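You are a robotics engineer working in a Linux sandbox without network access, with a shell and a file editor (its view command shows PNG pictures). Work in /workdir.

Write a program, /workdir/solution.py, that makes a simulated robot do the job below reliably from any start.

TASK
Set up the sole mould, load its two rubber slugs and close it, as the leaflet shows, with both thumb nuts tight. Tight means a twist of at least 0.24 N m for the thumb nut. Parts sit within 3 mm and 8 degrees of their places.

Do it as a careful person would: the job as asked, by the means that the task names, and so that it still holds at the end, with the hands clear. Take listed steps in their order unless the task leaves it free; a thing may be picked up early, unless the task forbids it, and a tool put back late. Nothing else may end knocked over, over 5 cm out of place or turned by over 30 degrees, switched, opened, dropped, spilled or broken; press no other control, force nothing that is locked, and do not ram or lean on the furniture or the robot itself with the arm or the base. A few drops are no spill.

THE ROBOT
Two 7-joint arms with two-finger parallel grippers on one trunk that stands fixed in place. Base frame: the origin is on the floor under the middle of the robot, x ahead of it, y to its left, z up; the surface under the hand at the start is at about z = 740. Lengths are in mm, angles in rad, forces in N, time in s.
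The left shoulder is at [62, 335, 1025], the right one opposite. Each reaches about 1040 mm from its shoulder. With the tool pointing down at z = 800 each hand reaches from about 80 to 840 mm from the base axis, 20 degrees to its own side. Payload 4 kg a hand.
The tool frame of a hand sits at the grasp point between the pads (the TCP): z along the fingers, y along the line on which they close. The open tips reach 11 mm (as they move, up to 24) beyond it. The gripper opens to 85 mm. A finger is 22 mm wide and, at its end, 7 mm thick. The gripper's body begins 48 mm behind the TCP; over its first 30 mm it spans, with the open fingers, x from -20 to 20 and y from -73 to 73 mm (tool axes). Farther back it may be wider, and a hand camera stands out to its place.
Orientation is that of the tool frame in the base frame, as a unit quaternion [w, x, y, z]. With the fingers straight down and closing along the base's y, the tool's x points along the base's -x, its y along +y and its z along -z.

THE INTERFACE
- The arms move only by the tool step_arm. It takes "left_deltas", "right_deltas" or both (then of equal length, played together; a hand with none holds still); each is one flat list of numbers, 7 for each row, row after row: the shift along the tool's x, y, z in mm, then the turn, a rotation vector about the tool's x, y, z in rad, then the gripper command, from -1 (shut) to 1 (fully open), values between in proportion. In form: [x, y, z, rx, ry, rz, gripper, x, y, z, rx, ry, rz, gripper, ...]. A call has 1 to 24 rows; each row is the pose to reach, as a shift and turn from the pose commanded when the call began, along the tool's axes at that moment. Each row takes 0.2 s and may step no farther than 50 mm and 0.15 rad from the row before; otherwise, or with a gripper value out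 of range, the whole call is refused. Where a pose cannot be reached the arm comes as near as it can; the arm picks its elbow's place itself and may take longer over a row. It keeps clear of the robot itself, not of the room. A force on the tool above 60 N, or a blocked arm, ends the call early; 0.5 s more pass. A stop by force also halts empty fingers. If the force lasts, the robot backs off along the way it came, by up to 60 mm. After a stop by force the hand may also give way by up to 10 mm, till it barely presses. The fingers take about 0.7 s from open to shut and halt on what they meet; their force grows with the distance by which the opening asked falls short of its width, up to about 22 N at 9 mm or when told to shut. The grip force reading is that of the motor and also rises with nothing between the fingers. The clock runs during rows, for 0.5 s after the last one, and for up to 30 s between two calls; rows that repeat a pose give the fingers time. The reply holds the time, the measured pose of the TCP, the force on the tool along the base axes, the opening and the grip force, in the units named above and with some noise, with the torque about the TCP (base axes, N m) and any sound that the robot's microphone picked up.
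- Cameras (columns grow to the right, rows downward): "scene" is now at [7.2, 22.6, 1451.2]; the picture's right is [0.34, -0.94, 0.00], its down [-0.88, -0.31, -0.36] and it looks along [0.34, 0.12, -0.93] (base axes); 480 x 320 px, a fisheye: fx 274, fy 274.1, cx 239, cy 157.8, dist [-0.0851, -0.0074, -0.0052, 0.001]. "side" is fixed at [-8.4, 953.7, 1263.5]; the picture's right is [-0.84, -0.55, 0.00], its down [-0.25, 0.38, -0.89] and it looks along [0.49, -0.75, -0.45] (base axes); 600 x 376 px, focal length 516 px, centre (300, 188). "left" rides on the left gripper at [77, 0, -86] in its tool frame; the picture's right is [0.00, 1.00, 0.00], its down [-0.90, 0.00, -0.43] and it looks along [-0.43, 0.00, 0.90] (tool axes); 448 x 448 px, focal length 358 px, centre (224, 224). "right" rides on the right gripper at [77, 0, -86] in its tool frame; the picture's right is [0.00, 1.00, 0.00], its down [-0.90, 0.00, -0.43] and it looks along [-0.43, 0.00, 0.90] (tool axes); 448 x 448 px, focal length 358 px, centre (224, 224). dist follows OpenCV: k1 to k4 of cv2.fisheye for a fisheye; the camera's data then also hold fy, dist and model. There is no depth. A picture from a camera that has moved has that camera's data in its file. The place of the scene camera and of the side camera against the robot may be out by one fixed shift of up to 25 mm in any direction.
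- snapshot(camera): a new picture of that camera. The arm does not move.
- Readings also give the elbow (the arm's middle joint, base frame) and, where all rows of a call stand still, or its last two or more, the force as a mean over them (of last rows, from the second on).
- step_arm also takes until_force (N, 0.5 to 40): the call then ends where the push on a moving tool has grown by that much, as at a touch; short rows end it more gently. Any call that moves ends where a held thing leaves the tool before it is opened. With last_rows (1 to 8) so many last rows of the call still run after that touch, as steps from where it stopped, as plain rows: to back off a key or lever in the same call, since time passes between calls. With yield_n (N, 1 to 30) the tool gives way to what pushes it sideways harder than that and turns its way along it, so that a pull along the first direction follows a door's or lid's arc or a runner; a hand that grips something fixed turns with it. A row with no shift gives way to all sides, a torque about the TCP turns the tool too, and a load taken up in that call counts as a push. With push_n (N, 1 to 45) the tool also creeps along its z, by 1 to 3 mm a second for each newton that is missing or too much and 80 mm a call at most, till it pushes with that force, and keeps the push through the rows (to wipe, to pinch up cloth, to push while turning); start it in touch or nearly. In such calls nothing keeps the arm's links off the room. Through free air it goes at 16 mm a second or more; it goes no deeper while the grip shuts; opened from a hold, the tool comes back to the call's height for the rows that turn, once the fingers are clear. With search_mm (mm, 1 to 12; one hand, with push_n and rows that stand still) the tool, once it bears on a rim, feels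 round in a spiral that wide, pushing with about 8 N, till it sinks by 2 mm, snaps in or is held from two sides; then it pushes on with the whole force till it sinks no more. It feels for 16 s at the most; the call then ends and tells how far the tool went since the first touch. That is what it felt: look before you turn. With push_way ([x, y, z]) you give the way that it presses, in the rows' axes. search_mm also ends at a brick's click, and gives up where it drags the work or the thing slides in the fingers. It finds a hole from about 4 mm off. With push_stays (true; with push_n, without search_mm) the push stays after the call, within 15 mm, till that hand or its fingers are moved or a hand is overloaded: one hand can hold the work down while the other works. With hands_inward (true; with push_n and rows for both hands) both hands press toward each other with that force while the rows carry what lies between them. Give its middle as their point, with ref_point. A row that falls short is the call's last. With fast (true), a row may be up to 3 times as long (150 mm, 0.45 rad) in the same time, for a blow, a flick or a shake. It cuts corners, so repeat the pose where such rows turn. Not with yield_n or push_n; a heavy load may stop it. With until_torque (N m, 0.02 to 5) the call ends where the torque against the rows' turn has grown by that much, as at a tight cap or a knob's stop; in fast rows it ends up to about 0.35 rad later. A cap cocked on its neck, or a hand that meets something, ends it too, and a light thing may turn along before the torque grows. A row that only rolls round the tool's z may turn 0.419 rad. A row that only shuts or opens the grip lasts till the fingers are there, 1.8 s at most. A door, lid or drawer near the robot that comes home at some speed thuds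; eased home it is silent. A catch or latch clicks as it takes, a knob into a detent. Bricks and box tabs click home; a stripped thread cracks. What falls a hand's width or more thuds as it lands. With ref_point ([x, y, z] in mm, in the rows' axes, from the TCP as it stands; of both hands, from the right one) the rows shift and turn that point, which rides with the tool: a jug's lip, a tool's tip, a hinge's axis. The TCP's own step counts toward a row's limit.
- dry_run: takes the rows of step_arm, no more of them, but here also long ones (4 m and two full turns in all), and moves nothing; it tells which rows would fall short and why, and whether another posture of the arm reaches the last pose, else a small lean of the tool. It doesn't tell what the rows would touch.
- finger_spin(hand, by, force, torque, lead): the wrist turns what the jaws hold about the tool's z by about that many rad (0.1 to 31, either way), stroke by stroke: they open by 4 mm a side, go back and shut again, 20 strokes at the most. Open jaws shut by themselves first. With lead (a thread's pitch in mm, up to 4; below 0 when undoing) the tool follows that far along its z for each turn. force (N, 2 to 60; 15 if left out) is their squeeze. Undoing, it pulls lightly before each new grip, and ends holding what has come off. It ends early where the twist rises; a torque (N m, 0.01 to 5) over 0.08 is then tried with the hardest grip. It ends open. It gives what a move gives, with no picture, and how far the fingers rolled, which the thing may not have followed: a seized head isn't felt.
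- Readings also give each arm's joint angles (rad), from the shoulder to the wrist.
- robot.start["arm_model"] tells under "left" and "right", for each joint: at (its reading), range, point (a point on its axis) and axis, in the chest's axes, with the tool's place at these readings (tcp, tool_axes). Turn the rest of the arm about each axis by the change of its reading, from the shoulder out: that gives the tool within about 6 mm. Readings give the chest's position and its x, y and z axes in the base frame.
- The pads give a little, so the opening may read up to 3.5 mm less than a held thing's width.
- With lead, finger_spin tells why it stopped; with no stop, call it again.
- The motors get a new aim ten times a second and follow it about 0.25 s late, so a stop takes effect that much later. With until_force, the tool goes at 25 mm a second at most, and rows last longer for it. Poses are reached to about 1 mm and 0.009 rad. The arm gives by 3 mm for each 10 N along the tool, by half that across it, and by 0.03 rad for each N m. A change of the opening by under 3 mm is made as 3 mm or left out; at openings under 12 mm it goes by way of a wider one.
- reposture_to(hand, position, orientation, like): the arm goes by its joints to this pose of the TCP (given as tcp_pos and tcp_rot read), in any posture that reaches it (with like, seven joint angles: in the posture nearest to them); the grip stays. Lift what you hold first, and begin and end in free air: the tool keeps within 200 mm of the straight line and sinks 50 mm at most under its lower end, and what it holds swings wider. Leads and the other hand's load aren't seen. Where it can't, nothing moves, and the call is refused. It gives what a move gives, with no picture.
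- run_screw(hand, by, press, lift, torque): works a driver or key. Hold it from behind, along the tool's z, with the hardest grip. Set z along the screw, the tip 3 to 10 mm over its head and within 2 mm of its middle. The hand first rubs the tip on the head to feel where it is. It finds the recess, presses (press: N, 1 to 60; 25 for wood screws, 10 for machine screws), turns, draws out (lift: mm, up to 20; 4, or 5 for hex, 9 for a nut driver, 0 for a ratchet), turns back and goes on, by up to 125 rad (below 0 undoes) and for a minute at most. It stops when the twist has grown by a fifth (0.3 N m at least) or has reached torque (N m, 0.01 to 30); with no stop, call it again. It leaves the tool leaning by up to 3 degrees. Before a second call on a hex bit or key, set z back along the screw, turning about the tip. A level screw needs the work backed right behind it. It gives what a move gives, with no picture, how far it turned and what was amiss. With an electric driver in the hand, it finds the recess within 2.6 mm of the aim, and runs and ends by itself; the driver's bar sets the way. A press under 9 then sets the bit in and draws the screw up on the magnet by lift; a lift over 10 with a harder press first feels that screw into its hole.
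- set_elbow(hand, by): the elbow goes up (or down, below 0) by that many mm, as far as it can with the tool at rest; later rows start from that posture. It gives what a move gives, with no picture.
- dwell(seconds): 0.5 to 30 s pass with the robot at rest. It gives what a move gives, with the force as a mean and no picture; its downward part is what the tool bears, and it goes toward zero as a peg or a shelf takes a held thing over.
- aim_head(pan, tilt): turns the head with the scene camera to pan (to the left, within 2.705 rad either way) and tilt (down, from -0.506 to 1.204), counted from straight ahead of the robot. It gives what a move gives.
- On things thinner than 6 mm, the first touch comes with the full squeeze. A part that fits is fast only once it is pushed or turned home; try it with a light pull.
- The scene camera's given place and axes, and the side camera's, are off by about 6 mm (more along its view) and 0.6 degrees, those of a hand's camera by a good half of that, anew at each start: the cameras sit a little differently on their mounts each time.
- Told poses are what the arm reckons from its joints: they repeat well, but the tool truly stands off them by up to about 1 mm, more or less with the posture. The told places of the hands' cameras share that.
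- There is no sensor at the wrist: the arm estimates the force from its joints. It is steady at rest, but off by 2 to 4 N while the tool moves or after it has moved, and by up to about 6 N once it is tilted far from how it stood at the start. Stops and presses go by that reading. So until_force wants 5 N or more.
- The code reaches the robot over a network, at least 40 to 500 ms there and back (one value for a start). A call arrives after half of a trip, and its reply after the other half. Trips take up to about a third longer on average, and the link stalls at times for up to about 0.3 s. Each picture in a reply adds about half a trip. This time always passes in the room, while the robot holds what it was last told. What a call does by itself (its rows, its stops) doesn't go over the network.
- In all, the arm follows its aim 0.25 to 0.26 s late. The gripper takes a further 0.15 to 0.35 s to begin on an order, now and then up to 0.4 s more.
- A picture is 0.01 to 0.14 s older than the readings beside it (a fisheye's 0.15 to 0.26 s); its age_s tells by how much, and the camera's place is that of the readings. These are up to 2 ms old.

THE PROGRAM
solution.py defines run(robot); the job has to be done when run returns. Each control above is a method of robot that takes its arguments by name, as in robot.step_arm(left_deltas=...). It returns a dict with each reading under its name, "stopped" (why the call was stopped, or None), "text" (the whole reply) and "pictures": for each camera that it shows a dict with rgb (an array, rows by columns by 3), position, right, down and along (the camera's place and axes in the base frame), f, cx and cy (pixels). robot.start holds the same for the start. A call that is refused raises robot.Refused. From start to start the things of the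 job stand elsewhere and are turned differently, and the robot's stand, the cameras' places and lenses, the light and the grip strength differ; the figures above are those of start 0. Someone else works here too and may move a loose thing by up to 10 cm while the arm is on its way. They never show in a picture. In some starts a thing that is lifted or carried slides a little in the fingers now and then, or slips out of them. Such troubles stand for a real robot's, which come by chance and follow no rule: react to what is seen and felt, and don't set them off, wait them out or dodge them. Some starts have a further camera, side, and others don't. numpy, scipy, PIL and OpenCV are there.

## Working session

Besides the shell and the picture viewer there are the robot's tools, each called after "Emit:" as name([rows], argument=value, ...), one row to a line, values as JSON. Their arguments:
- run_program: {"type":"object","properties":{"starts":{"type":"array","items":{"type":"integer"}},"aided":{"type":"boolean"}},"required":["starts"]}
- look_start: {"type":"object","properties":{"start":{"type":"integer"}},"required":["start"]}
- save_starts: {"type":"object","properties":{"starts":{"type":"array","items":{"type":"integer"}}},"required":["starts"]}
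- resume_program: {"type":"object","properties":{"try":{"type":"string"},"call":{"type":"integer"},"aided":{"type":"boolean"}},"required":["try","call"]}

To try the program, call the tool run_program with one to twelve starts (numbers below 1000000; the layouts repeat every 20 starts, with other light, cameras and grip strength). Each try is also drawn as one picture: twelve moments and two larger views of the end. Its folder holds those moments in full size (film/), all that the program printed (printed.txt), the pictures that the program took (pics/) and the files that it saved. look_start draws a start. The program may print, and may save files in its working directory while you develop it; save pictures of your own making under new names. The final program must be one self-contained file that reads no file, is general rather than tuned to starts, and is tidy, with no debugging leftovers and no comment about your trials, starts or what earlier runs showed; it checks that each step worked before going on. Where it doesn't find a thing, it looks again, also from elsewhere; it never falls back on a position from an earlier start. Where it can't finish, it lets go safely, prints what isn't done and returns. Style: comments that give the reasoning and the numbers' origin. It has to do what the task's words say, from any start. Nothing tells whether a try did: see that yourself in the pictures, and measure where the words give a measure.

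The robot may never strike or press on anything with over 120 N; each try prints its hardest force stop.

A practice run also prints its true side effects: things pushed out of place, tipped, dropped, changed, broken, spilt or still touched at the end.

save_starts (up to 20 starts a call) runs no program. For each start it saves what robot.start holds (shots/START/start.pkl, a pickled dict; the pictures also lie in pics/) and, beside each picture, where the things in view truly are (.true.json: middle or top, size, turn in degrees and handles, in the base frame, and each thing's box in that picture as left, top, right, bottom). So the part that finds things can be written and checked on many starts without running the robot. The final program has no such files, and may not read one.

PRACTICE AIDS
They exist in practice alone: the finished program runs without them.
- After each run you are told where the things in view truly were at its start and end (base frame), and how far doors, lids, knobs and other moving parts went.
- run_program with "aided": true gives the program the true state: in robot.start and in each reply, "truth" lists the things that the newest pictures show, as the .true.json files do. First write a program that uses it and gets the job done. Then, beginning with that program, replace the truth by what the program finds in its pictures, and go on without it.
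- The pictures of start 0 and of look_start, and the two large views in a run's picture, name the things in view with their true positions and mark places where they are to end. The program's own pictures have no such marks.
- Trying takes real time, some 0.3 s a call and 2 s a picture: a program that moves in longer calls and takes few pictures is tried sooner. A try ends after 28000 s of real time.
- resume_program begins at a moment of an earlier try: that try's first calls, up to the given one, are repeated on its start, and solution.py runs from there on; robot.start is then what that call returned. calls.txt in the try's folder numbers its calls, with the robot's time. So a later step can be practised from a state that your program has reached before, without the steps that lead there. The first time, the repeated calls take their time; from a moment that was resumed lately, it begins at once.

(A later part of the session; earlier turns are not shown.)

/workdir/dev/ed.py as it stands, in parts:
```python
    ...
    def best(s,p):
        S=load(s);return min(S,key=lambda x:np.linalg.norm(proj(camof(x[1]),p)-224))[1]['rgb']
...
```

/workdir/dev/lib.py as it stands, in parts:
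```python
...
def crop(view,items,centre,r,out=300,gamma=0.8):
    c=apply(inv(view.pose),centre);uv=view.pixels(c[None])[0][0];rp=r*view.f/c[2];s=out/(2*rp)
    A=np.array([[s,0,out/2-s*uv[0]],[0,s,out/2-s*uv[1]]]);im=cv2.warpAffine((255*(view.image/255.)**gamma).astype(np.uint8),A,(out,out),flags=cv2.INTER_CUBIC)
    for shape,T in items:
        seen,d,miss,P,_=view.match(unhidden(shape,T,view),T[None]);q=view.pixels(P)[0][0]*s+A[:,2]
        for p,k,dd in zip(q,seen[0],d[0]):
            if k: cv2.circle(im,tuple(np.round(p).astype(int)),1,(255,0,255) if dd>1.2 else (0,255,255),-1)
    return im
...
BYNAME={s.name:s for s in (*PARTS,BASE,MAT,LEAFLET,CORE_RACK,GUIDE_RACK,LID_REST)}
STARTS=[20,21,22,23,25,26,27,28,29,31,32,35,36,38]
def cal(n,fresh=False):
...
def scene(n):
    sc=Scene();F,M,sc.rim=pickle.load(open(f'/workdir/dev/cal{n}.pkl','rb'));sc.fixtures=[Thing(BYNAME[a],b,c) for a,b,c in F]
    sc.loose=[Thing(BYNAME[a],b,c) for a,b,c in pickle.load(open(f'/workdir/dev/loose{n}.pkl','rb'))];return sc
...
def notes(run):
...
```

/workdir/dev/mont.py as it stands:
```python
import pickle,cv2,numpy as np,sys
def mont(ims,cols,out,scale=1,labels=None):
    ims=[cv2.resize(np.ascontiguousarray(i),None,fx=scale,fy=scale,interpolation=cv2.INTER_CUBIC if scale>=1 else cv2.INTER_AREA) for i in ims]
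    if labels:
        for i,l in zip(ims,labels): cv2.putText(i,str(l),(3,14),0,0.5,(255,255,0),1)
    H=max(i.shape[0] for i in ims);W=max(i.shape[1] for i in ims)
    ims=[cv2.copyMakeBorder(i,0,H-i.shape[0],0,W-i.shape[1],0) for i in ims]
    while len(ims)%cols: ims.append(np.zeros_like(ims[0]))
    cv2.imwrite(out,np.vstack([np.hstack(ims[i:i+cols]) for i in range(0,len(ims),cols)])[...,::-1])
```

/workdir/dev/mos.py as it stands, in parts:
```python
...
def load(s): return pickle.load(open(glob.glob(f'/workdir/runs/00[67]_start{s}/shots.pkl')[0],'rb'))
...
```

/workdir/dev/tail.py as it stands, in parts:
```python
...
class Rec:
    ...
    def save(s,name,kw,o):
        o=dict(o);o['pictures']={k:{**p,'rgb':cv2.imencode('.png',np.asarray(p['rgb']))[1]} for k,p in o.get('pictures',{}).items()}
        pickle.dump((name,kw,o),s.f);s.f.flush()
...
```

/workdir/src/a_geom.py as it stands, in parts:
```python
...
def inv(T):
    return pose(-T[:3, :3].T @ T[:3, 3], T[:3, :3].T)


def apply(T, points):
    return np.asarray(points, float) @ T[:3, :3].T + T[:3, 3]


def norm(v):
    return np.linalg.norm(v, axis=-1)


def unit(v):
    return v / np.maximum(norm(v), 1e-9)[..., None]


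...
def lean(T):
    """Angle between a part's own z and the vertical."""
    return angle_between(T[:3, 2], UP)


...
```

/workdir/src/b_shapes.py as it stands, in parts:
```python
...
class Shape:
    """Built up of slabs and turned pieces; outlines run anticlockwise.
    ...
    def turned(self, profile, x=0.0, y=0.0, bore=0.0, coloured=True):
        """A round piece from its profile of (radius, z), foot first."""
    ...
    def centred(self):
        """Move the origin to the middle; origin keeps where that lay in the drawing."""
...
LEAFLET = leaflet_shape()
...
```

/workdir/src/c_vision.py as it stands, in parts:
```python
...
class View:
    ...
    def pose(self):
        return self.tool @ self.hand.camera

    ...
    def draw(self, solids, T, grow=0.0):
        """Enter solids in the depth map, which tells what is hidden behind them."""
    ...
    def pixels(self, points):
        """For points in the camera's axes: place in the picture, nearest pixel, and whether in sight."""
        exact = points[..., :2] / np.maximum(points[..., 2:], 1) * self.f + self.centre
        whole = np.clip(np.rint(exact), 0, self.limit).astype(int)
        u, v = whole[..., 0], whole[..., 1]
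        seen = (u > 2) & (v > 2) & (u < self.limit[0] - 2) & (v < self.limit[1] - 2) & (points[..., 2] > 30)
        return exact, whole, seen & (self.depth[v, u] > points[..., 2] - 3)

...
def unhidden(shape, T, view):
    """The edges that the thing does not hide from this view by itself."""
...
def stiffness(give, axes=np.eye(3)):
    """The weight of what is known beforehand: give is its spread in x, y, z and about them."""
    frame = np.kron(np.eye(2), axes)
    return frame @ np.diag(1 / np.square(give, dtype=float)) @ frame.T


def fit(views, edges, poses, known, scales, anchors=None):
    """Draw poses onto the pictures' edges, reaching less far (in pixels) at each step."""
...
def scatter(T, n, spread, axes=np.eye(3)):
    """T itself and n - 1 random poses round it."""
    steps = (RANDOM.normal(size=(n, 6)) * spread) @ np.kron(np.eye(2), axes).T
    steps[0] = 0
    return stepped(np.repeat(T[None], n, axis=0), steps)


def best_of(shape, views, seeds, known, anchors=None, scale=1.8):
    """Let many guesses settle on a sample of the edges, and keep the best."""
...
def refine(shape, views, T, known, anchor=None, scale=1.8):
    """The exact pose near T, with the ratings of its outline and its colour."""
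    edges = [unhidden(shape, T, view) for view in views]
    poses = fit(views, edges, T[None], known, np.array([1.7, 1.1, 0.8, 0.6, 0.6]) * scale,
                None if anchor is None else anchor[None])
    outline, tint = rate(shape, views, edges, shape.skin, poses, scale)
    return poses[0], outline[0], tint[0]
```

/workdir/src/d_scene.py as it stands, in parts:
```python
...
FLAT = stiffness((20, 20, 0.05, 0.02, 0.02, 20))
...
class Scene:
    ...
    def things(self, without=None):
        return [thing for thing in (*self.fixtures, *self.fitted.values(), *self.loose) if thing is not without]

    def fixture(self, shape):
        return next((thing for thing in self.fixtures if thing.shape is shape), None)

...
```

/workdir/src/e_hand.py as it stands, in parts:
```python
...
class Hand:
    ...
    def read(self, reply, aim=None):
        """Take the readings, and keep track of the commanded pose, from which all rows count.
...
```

View /workdir/dev/o.png

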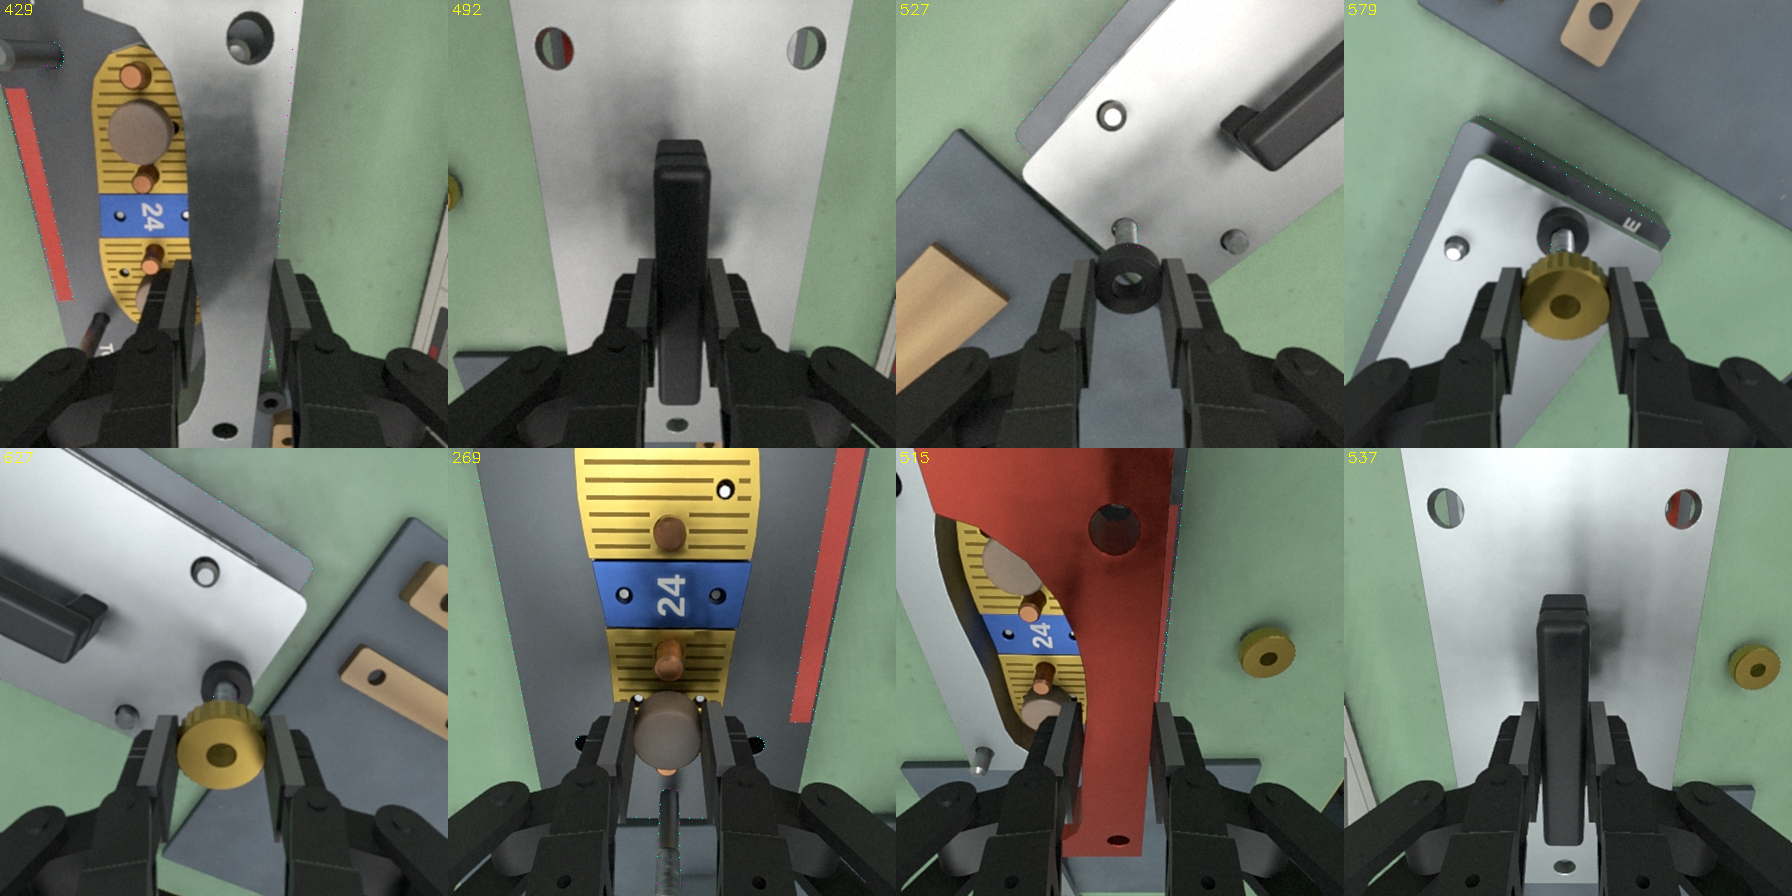

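```bash
cd /workdir/dev; ls /workdir /workdir/start0 /workdir/start0/pics; cat > t29.py <<'EOF'
exec(open('lib.py').read())
H,V,T,sc=cal(20);L=sc.fixture(LEAFLET);M=L.pose@pose(-LEAFLET.origin)
u,w=np.meshgrid(np.arange(-212,212,.3),np.arange(300,0,-.3));P=apply(M,np.dstack([u,w*.5,w*.866+2]))
acc=np.zeros((*u.shape,3));best=np.zeros(u.shape)
for v in V:
    q=apply(inv(v.pose),P);e,_,s=v.pixels(q);n=M[:3,:3]@(0,-.866,.5);wt=s*abs(unit(P-v.pose[:3,3])@n)/norm(q)
    im=cv2.remap(v.image,e[...,0].astype('f'),e[...,1].astype('f'),cv2.INTER_CUBIC);k=wt>best;acc[k]=im[k];best[k]=wt[k]
cv2.imwrite('o.png',acc[...,::-1])
EOF
python3 t29.py; ls /workdir/runs/00[2345]*/ | head -40
```

```text
/workdir:
dev
lay.py
pics
runs
shots
solution.py
src
start0

/workdir/start0:
pics

/workdir/start0/pics:
000_left.json
000_left.png
000_right.json
000_right.png
000_scene.json
000_scene.png
000_side.json
000_side.png
/workdir/runs/002_start1/:
pics

/workdir/runs/003_start0/:
calls.txt
film
film.png
pics
printed.txt
shots.pkl
solution.py

/workdir/runs/004_start0/:
calls.txt
film
film.png
pics
printed.txt
shots.pkl
solution.py

/workdir/runs/005_start0/:
calls.txt
film
film.png
pics
printed.txt
shots.pkl
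solution.py[ WARN:0@5.565] global loadsave.cpp:1063 imwrite_ Unsupported depth image for selected encoder is fallbacked to CV_8U.
```

View /workdir/dev/o.png

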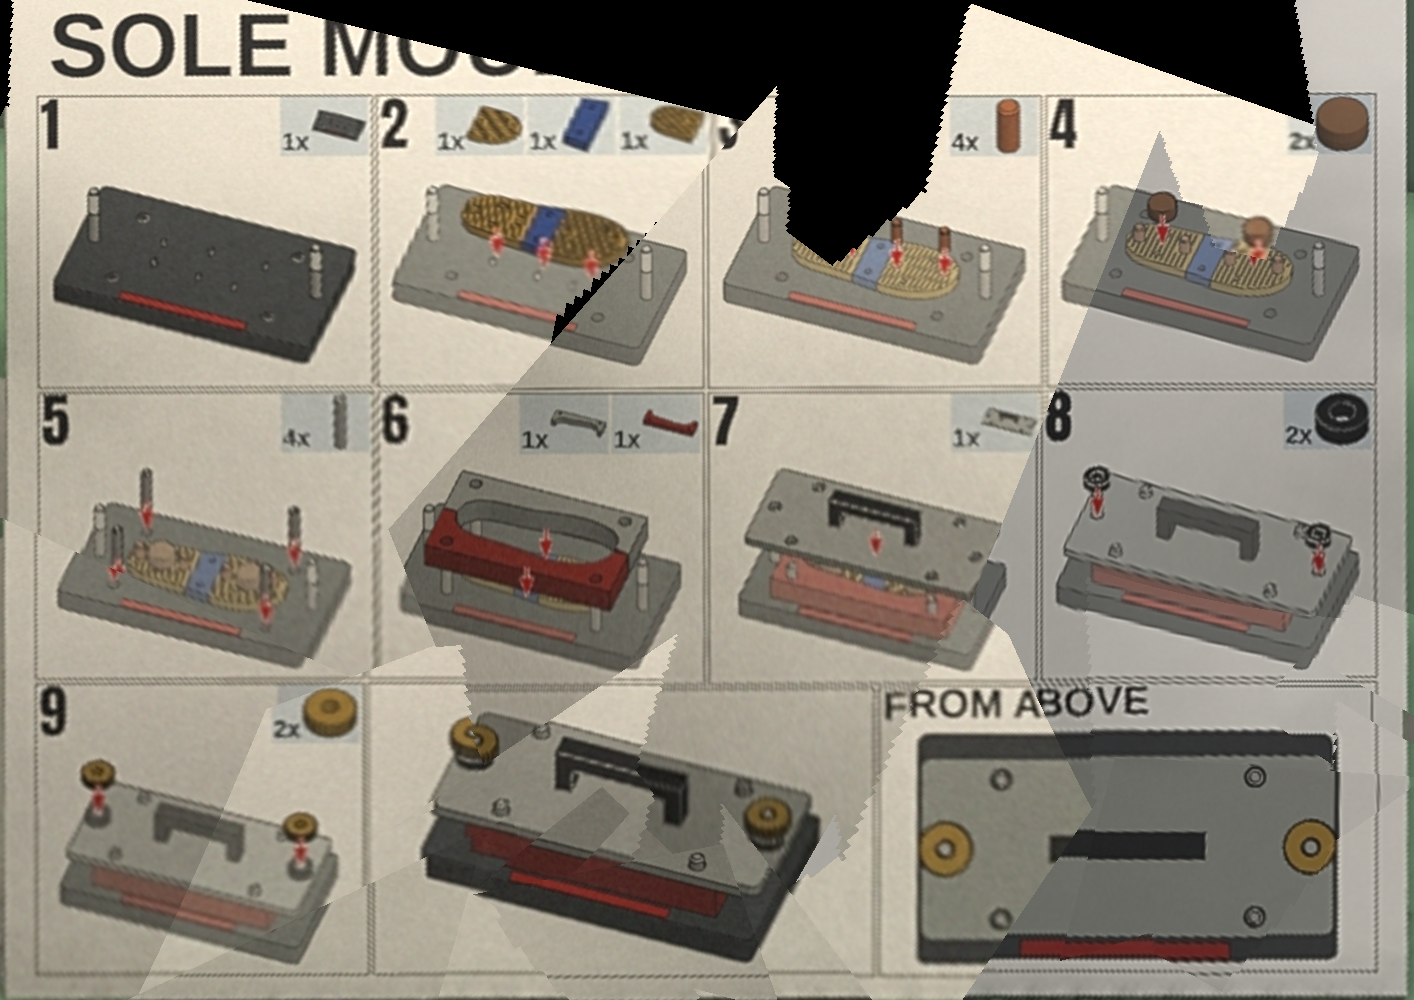

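```bash
cd /workdir; ls pics | head -20; ls shots/0 shots/0/pics; python3 - <<'EOF'
import json,glob
for f in glob.glob('shots/0/pics/*scene*.true.json'):
    d=json.load(open(f));print(type(d),[ (x['name']) for x in (d if isinstance(d,list) else d.get('things',[]))], [k for k in d] if isinstance(d,dict) else '')
EOF
```

```text
a.png
b.png
leaf0.png
leaf1.png
leaf2.png
leafall.png
scenes.png
shots/0:
pics
start.pkl

shots/0/pics:
000_left.json
000_left.png
000_left.true.json
000_right.json
000_right.png
000_right.true.json
000_scene.json
000_scene.png
000_scene.true.json
000_side.json
000_side.png
000_side.true.json
<class 'dict'> ['guide pin', 'guide pin', 'guide pin', 'guide pin', 'core pin', 'core pin', 'core pin', 'core pin', 'heel tread plate', 'size insert', 'toe tread plate', 'rubber slug', 'rubber slug', 'red cavity half', 'silver cavity half', 'mould lid'] ['time_s', 'things']
```

View /workdir/start0/pics/000_left.png

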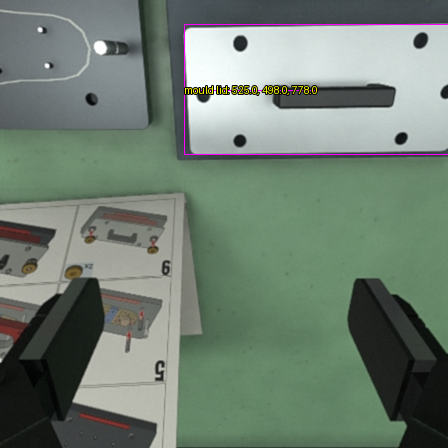

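```bash
cd /workdir/dev; cat > t29.py <<'EOF'
exec(open('lib.py').read())
# rectified panels 4 and 5 from all calibrated survey sets: list the sharpest sources
C=[]
for n in STARTS:
    H,V,T,sc=cal(n);L=sc.fixture(LEAFLET);M=L.pose@pose(-LEAFLET.origin);nrm=M[:3,:3]@(0,-.866,.5)
    for name,(u0,w0) in(('p5',(-150,135)),('p4',(152,222))):
        u,w=np.meshgrid(np.arange(u0-55,u0+55,.15),np.arange(w0+40,w0-40,-.15));P=apply(M,np.dstack([u,w*.5,w*.866+2]))
        for v in V:
            q=apply(inv(v.pose),P[::20,::20]);e,_,s=v.pixels(q)
            if s[5:-5,5:-5].mean()>.95:
                e=v.pixels(apply(inv(v.pose),P))[0];res=norm(q).mean()/v.f/abs(unit(P[0,0]-v.pose[:3,3])@nrm)**.5
                C.append((name,res,n,cv2.remap(v.image,e[...,0].astype('f'),e[...,1].astype('f'),cv2.INTER_CUBIC)))
C.sort(key=lambda c:c[1]);pickle.dump(C,open('leaf.pkl','wb'))
for k in('p4','p5'): print(k,[(round(c[1],2).item(),c[2]) for c in C if c[0]==k][:12])
mont([c[3] for k in('p4','p5') for c in [c for c in C if c[0]==k][:2]],2,'o.png')
EOF
python3 t29.py
```

```text
p4 [(0.55, 28), (0.58, 25), (0.61, 38), (0.68, 23), (0.78, 31), (0.84, 22), (0.89, 20), (0.9, 27), (0.91, 36), (0.96, 35), (1.06, 28)]
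p5 [(0.78, 25), (0.79, 38), (0.79, 21), (0.79, 29), (0.79, 26), (0.8, 23), (0.81, 22), (0.82, 20), (0.83, 36), (0.83, 27), (0.86, 32), (0.87, 35)]
```

View /workdir/dev/o.png

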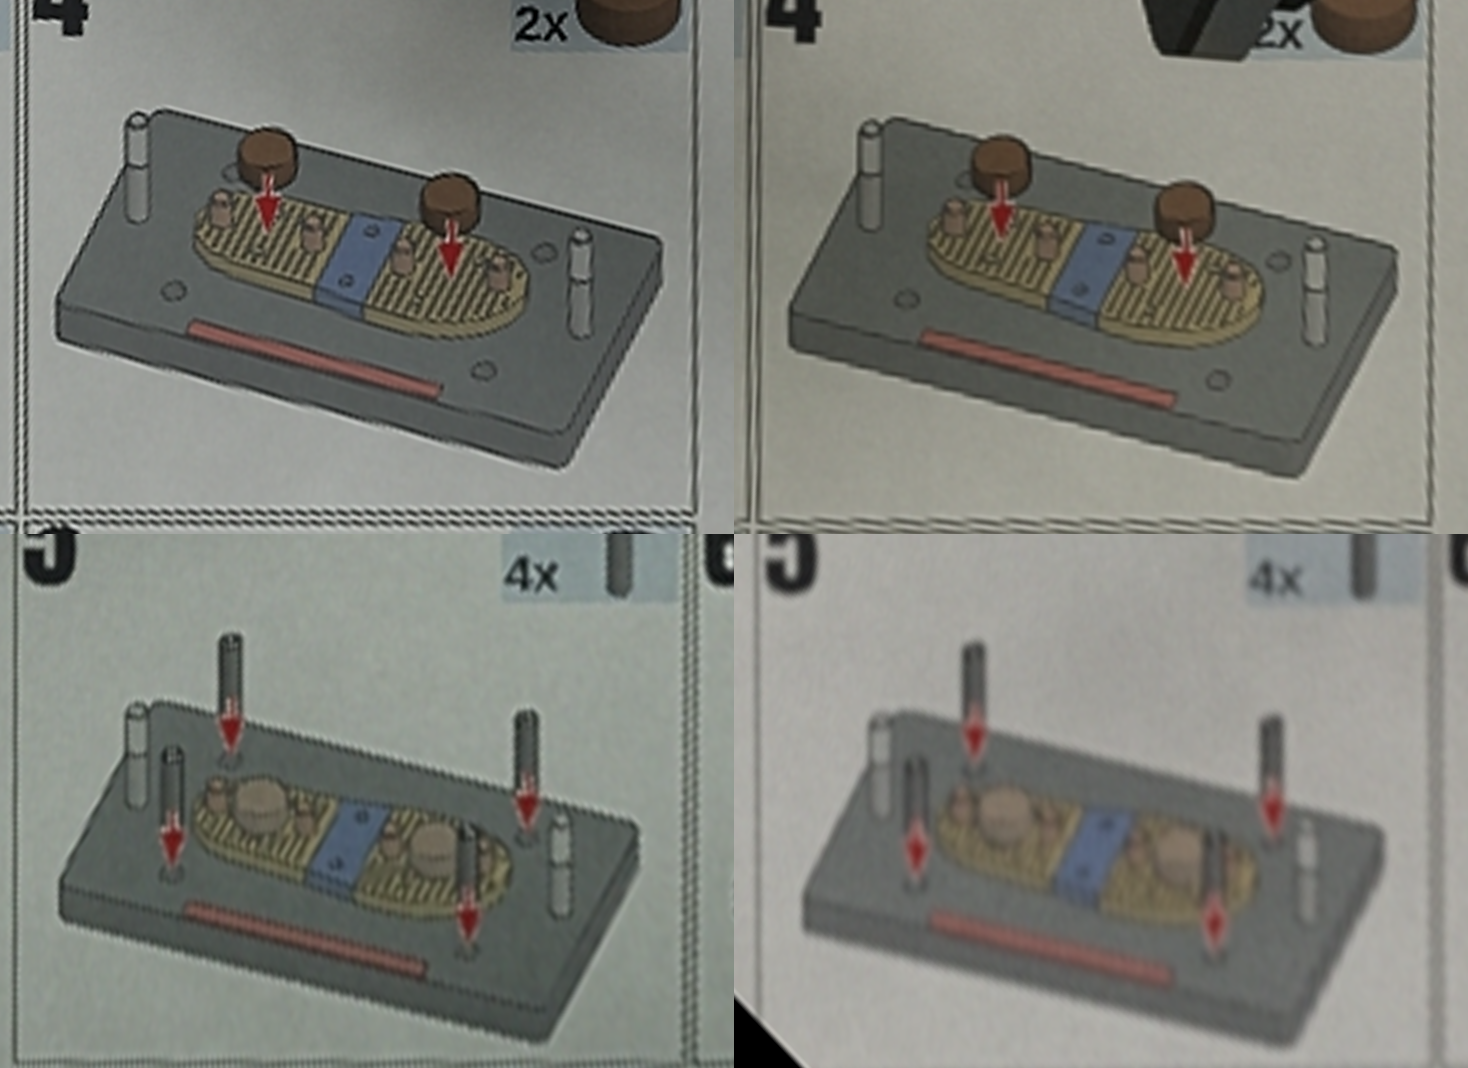

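```bash
cd /workdir/dev; cat > t30.py <<'EOF'
import pickle,cv2,numpy as np
from mont import mont
C=pickle.load(open('leaf.pkl','rb'));out=[]
for k,n in(('p4',5),('p5',12)):
    I=[c[3].astype('f') for c in C if c[0]==k][:n]
    g=lambda im:cv2.GaussianBlur(im[...,1],(0,0),3)
    m=np.zeros(I[0].shape[:2],np.uint8);m[90:500,45:680]=1;S=[]
    for im in I:
        d,_=cv2.phaseCorrelate(g(I[0])[90:500,45:680].astype('d'),g(im)[90:500,45:680].astype('d'))
        W=np.float32([[1,0,0],[0,1,0],[0,0,1]])
        try: cc,W=cv2.findTransformECC(g(I[0]),g(im),W,cv2.MOTION_HOMOGRAPHY,(3,200,1e-6),m,5)
        except Exception: continue
        w=cv2.warpPerspective(im,W,im.shape[1::-1],flags=cv2.INTER_CUBIC|cv2.WARP_INVERSE_MAP)
        if cc>.93: S.append(w/w[m>0].mean(0)*120)
    a=np.mean(S,0);a=a+1.2*(a-cv2.GaussianBlur(a,(0,0),4));print(k,len(S));np.save(k+'.npy',a)
    out.append(cv2.resize(np.clip(a*1.25,0,255).astype(np.uint8)[100:400,130:630],None,fx=3,fy=3,interpolation=cv2.INTER_CUBIC))
cv2.imwrite('o.png',np.vstack(out)[...,::-1])
EOF
python3 t30.py
```

```text
p4 3
p5 11
```

View /workdir/dev/o.png

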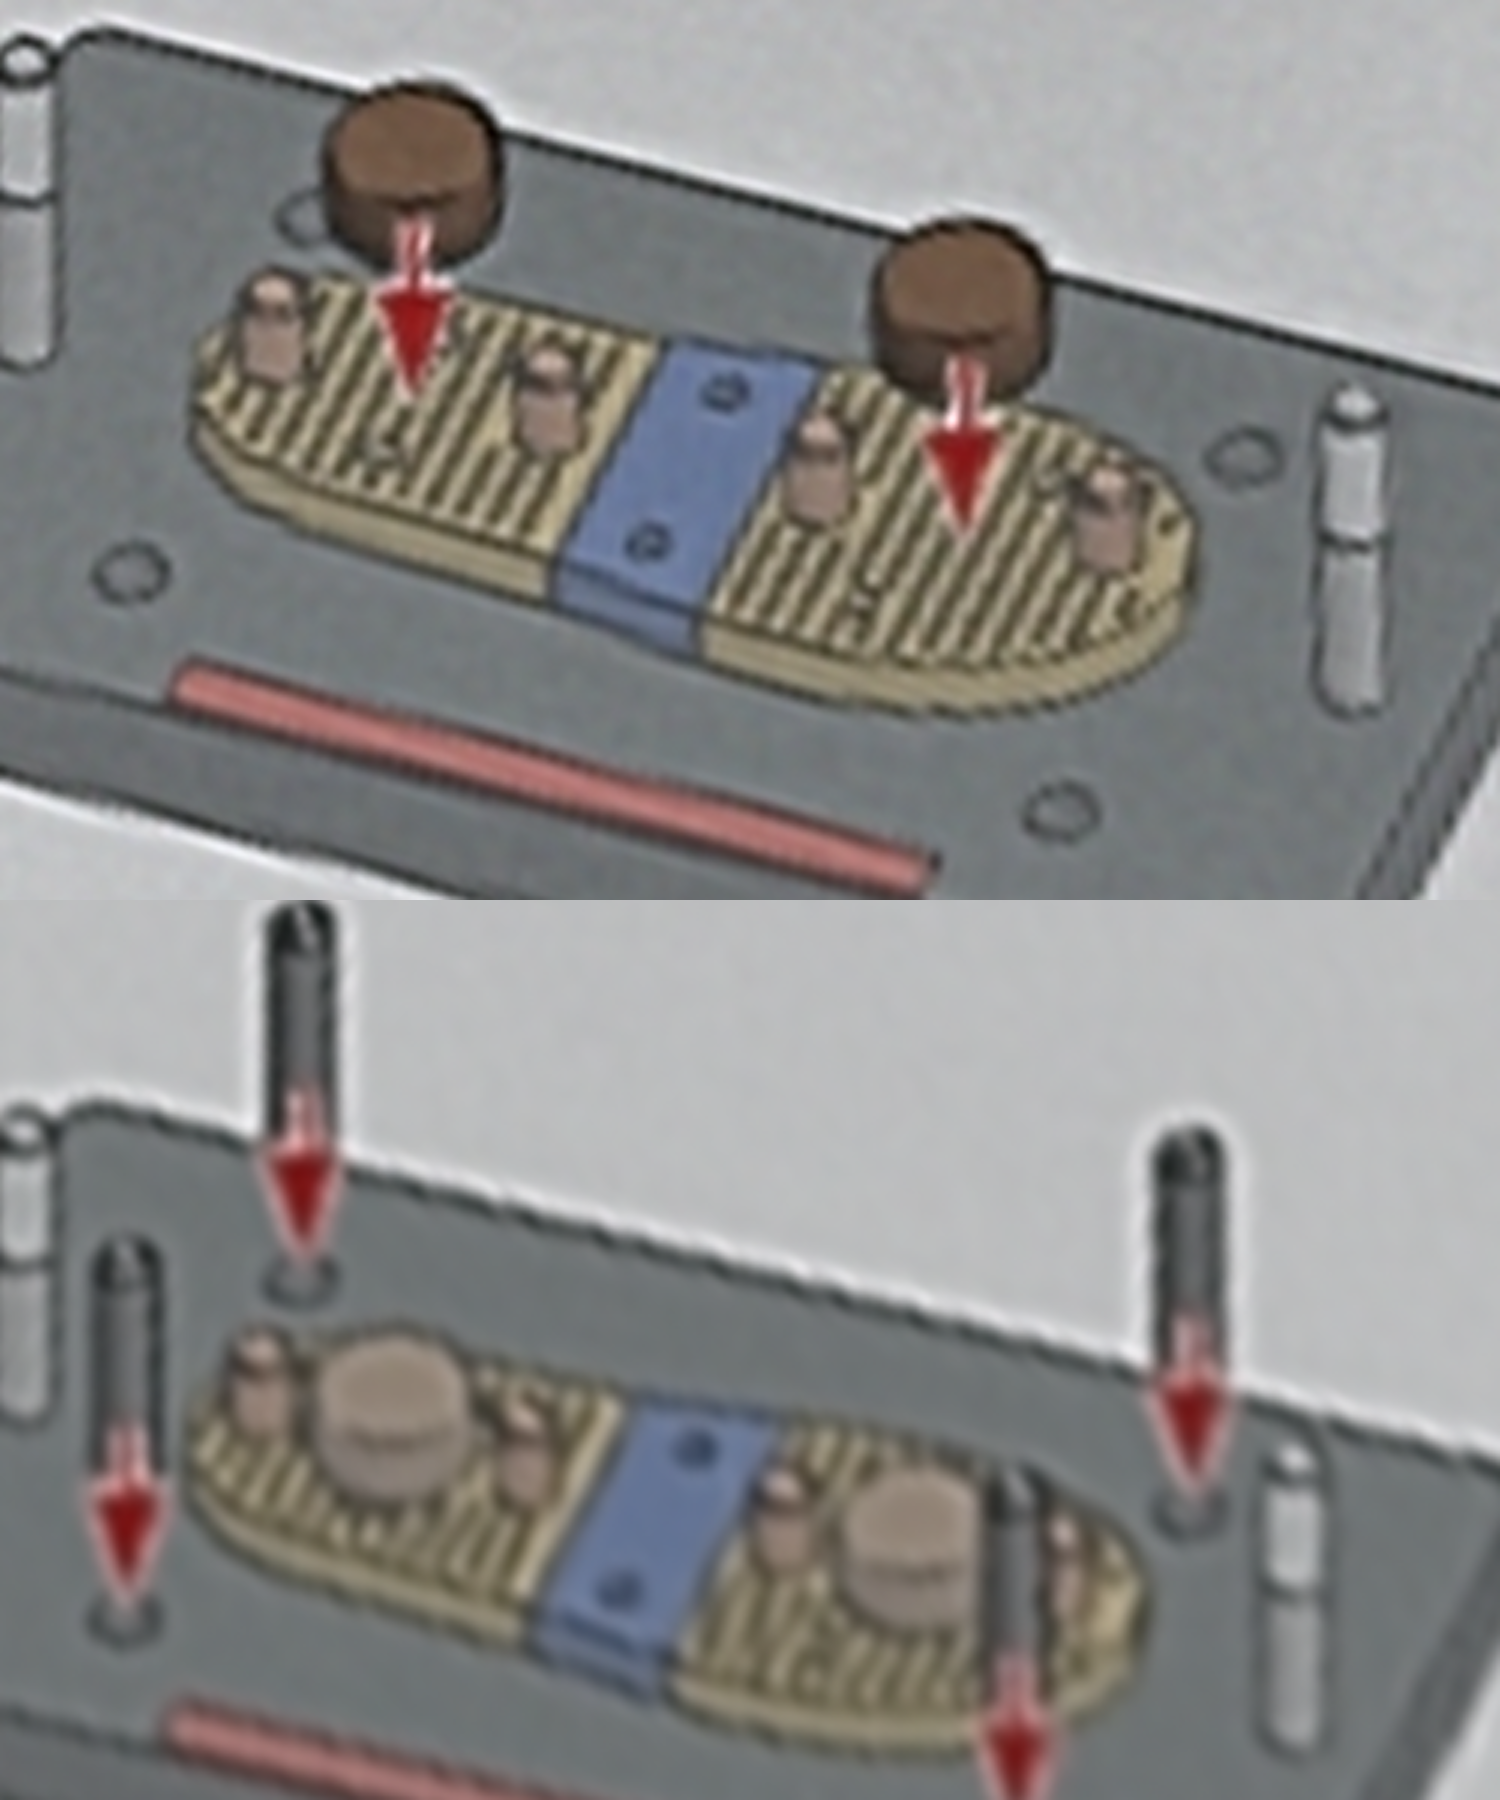

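```bash
cd /workdir/dev
cat > t31.py <<'EOF'
exec(open('lib.py').read())
D={}
for run in [f'013_start{n}' for n in(40,41,43,46,49,55)]:
    for n in notes(run):
        if n.tag=='measure' and n.thing.score>.55 and lean(n.thing.pose)%180<1 and len(D.get(n.thing.shape.name,[]))<24:
            oth=[t for t in n.scene.things() if not(t.shape is n.thing.shape and norm(t.place-n.thing.place)<12)]
            for v in n.views()[-2:]:
                n.scene.draw([v],oth);D.setdefault(n.thing.shape.name,[]).append((v,n.thing.pose))
ims=[]
for k in('slug','collar','thumb nut','core pin','guide pin'):
    S=BYNAME[k]
    for v,T in D[k][1::2][:5]:
        T=refine(S,[v],best_of(S,[v],scatter(T,20,(2,2,0,0,0,0)),FLAT),FLAT)[0];ims.append(crop(v,[(S,T)],T[:3,3],S.radius*1.25,320))
    ims+=[ims[-1]*0]*(-len(ims)%5)
mont(ims,5,'o.png')
for l in D.values():
    for v,T in l: v.picture=None
pickle.dump(D,open('close.pkl','wb'));print({k:len(v) for k,v in D.items()})
EOF
python3 t31.py
```

```text
{'size insert': 24, 'heel plate': 16, 'toe plate': 12, 'core pin': 24, 'slug': 16, 'guide pin': 24, 'red half': 6, 'collar': 16, 'thumb nut': 10, 'silver half': 6}
```

View /workdir/dev/o.png

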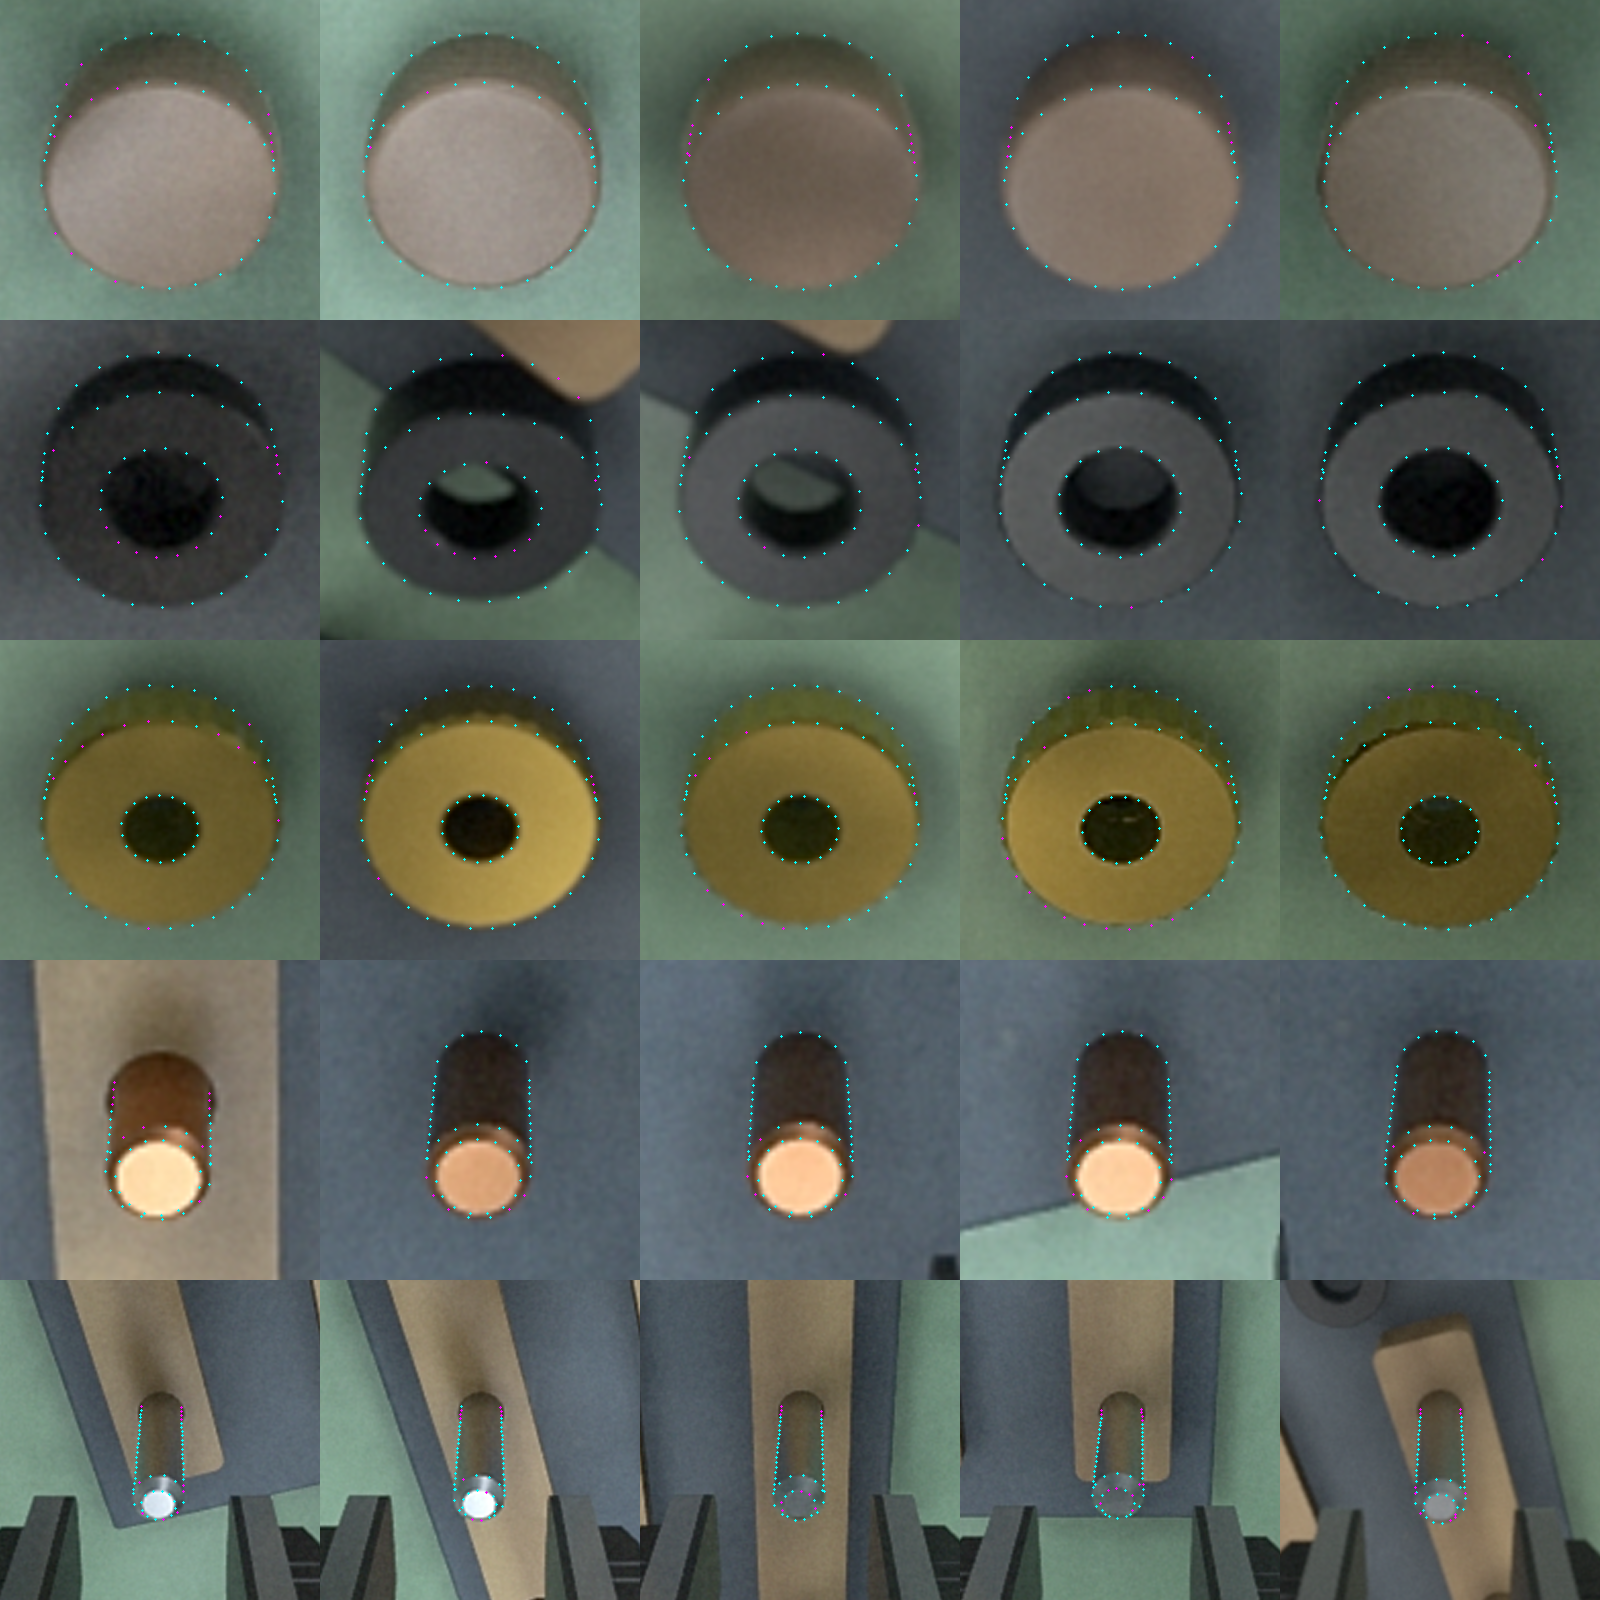

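```bash
cd /workdir/dev; cat > t32.py <<'EOF'
exec(open('lib.py').read())
D=pickle.load(open('close.pkl','rb'))
def test(S,label=''):
    Z=[];R=[]
    for v,T in D[S.name]:
        T=refine(S,[v],best_of(S,[v],scatter(T,20,(2,2,0,0,0,1)),FLAT),FLAT)[0];T,o,_=refine(S,[v],T,FLAT,scale=1.0)
        if o<.35: continue
        K=stiffness((10,10,10,.02,.02,20));F=fit([v],[unhidden(S,T,v)],T[None],K,(2,1.5,1,1,1,1,1,1))[0];Z.append(F[2,3]-T[2,3]);R.append(o)
    print(S.name,label,len(Z),'rate %.3f dz %.2f sd %.2f'%(np.mean(R),np.median(Z),np.std(Z)))
if __name__=='__main__':
  for k in D: test(BYNAME[k])
  for r in(12.5,12.6):
    test(Shape("slug","rubber",3,0).turned([(r,0),(r,14)]).centred(),r)
  for r,b in((11.8,11.5),(11.7,11.4),(11.9,11.4),(11.6,11.6)):
    test(Shape("collar","black",3,0).turned([(r,0),(r,10)],bore=b).centred(),(r,b))
  for r,r2,h,b in((15.2,15.6,4.5,10.1),(15.1,15.6,5,10),(15.2,15.2,4.5,10)):
    test(Shape("thumb nut","brass",3,0).turned([(10,0),(r2,h),(r,16)],bore=b).centred(),(r,r2,h,b))
  for r,c,h in((4.95,4,24.6),(4.9,3.9,24.6),(5,4,25),(4.9,4,24.8)):
    test(Shape("core pin","copper",2,0).turned([(c,0),(r,1),(r,h-1),(c,h)]).centred(),(r,c,h))
EOF
python3 t32.py
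```

```text
size insert  24 rate 0.855 dz -0.27 sd 0.44
heel plate  16 rate 0.804 dz -0.56 sd 0.72
toe plate  12 rate 0.703 dz -0.46 sd 0.32
core pin  24 rate 0.682 dz -2.16 sd 1.18
slug  16 rate 0.661 dz -1.22 sd 1.03
guide pin  24 rate 0.649 dz -2.20 sd 1.72
red half  6 rate 0.781 dz -0.28 sd 0.26
collar  16 rate 0.662 dz -0.82 sd 1.38
thumb nut  10 rate 0.553 dz -3.13 sd 1.48
silver half  6 rate 0.764 dz -0.55 sd 0.47
slug 12.5 16 rate 0.684 dz 0.27 sd 1.13
slug 12.6 16 rate 0.684 dz -0.42 sd 0.95
collar (11.8, 11.5) 16 rate 0.707 dz -0.57 sd 1.18
collar (11.7, 11.4) 16 rate 0.697 dz 0.48 sd 1.18
collar (11.9, 11.4) 16 rate 0.688 dz -1.63 sd 1.27
collar (11.6, 11.6) 16 rate 0.678 dz 1.38 sd 1.34
thumb nut (15.2, 15.6, 4.5, 10.1) 10 rate 0.651 dz -2.47 sd 0.62
thumb nut (15.1, 15.6, 5, 10) 10 rate 0.729 dz -1.54 sd 0.64
thumb nut (15.2, 15.2, 4.5, 10) 10 rate 0.647 dz -1.47 sd 1.01
core pin (4.95, 4, 24.6) 24 rate 0.704 dz -1.45 sd 1.27
core pin (4.9, 3.9, 24.6) 24 rate 0.728 dz -0.23 sd 1.22
core pin (5, 4, 25) 24 rate 0.671 dz -2.77 sd 1.24
core pin (4.9, 4, 24.8) 24 rate 0.714 dz -0.92 sd 1.47
```

```bash
cd /workdir/dev; cat > t33.py <<'EOF'
__name__='x';exec(open('t32.py').read())
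for r,r2,h,b in((14.9,15.5,5,10),(14.9,15.5,5.5,10),(14.9,15.3,5,10),(14.8,15.6,5,10),(14.9,15.7,5.5,10),(15,15.5,5,9.8),(14.9,15.5,6,10)):
    test(Shape("thumb nut","brass",3,0).turned([(10,0),(r2,h),(r,16)],bore=b).centred(),(r,r2,h,b))
for r,c,h in((4.9,3.3,3),(4.9,3.1,3),(4.9,3.2,4),(4.85,3.2,2.5),(4.85,3.2,3.5)):
    test(Shape("guide pin","steel",2.5,0).turned([(4,0),(r,1),(r,58-h),(c,58)]).centred(),(r,c,h))
for r,c,h,e in((4.85,3.9,24.6,1),(4.9,3.9,24.6,1.3),(4.9,3.8,25,1.3),(4.9,3.9,24.6,.8)):
    test(Shape("core pin","copper",2,0).turned([(c,0),(r,e),(r,h-e),(c,h)]).centred(),(r,c,h,e))
EOF
python3 t33.py
```

```text
thumb nut (14.9, 15.5, 5, 10) 10 rate 0.817 dz -0.06 sd 0.53
thumb nut (14.9, 15.5, 5.5, 10) 10 rate 0.831 dz 0.18 sd 0.56
thumb nut (14.9, 15.3, 5, 10) 10 rate 0.825 dz 0.39 sd 0.63
thumb nut (14.8, 15.6, 5, 10) 10 rate 0.791 dz 0.37 sd 0.48
thumb nut (14.9, 15.7, 5.5, 10) 10 rate 0.814 dz -0.25 sd 0.52
thumb nut (15, 15.5, 5, 9.8) 10 rate 0.753 dz -0.51 sd 0.62
thumb nut (14.9, 15.5, 6, 10) 10 rate 0.815 dz 0.51 sd 0.60
guide pin (4.9, 3.3, 3) 24 rate 0.652 dz 0.63 sd 1.63
guide pin (4.9, 3.1, 3) 24 rate 0.675 dz 0.09 sd 1.40
guide pin (4.9, 3.2, 4) 24 rate 0.640 dz 0.27 sd 1.43
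guide pin (4.85, 3.2, 2.5) 24 rate 0.653 dz 0.89 sd 1.38
guide pin (4.85, 3.2, 3.5) 24 rate 0.633 dz 1.23 sd 1.62
core pin (4.85, 3.9, 24.6, 1) 24 rate 0.727 dz 0.71 sd 1.25
core pin (4.9, 3.9, 24.6, 1.3) 24 rate 0.732 dz 0.45 sd 1.24
core pin (4.9, 3.8, 25, 1.3) 24 rate 0.737 dz 0.34 sd 1.39
core pin (4.9, 3.9, 24.6, 0.8) 24 rate 0.716 dz -0.62 sd 1.32
```

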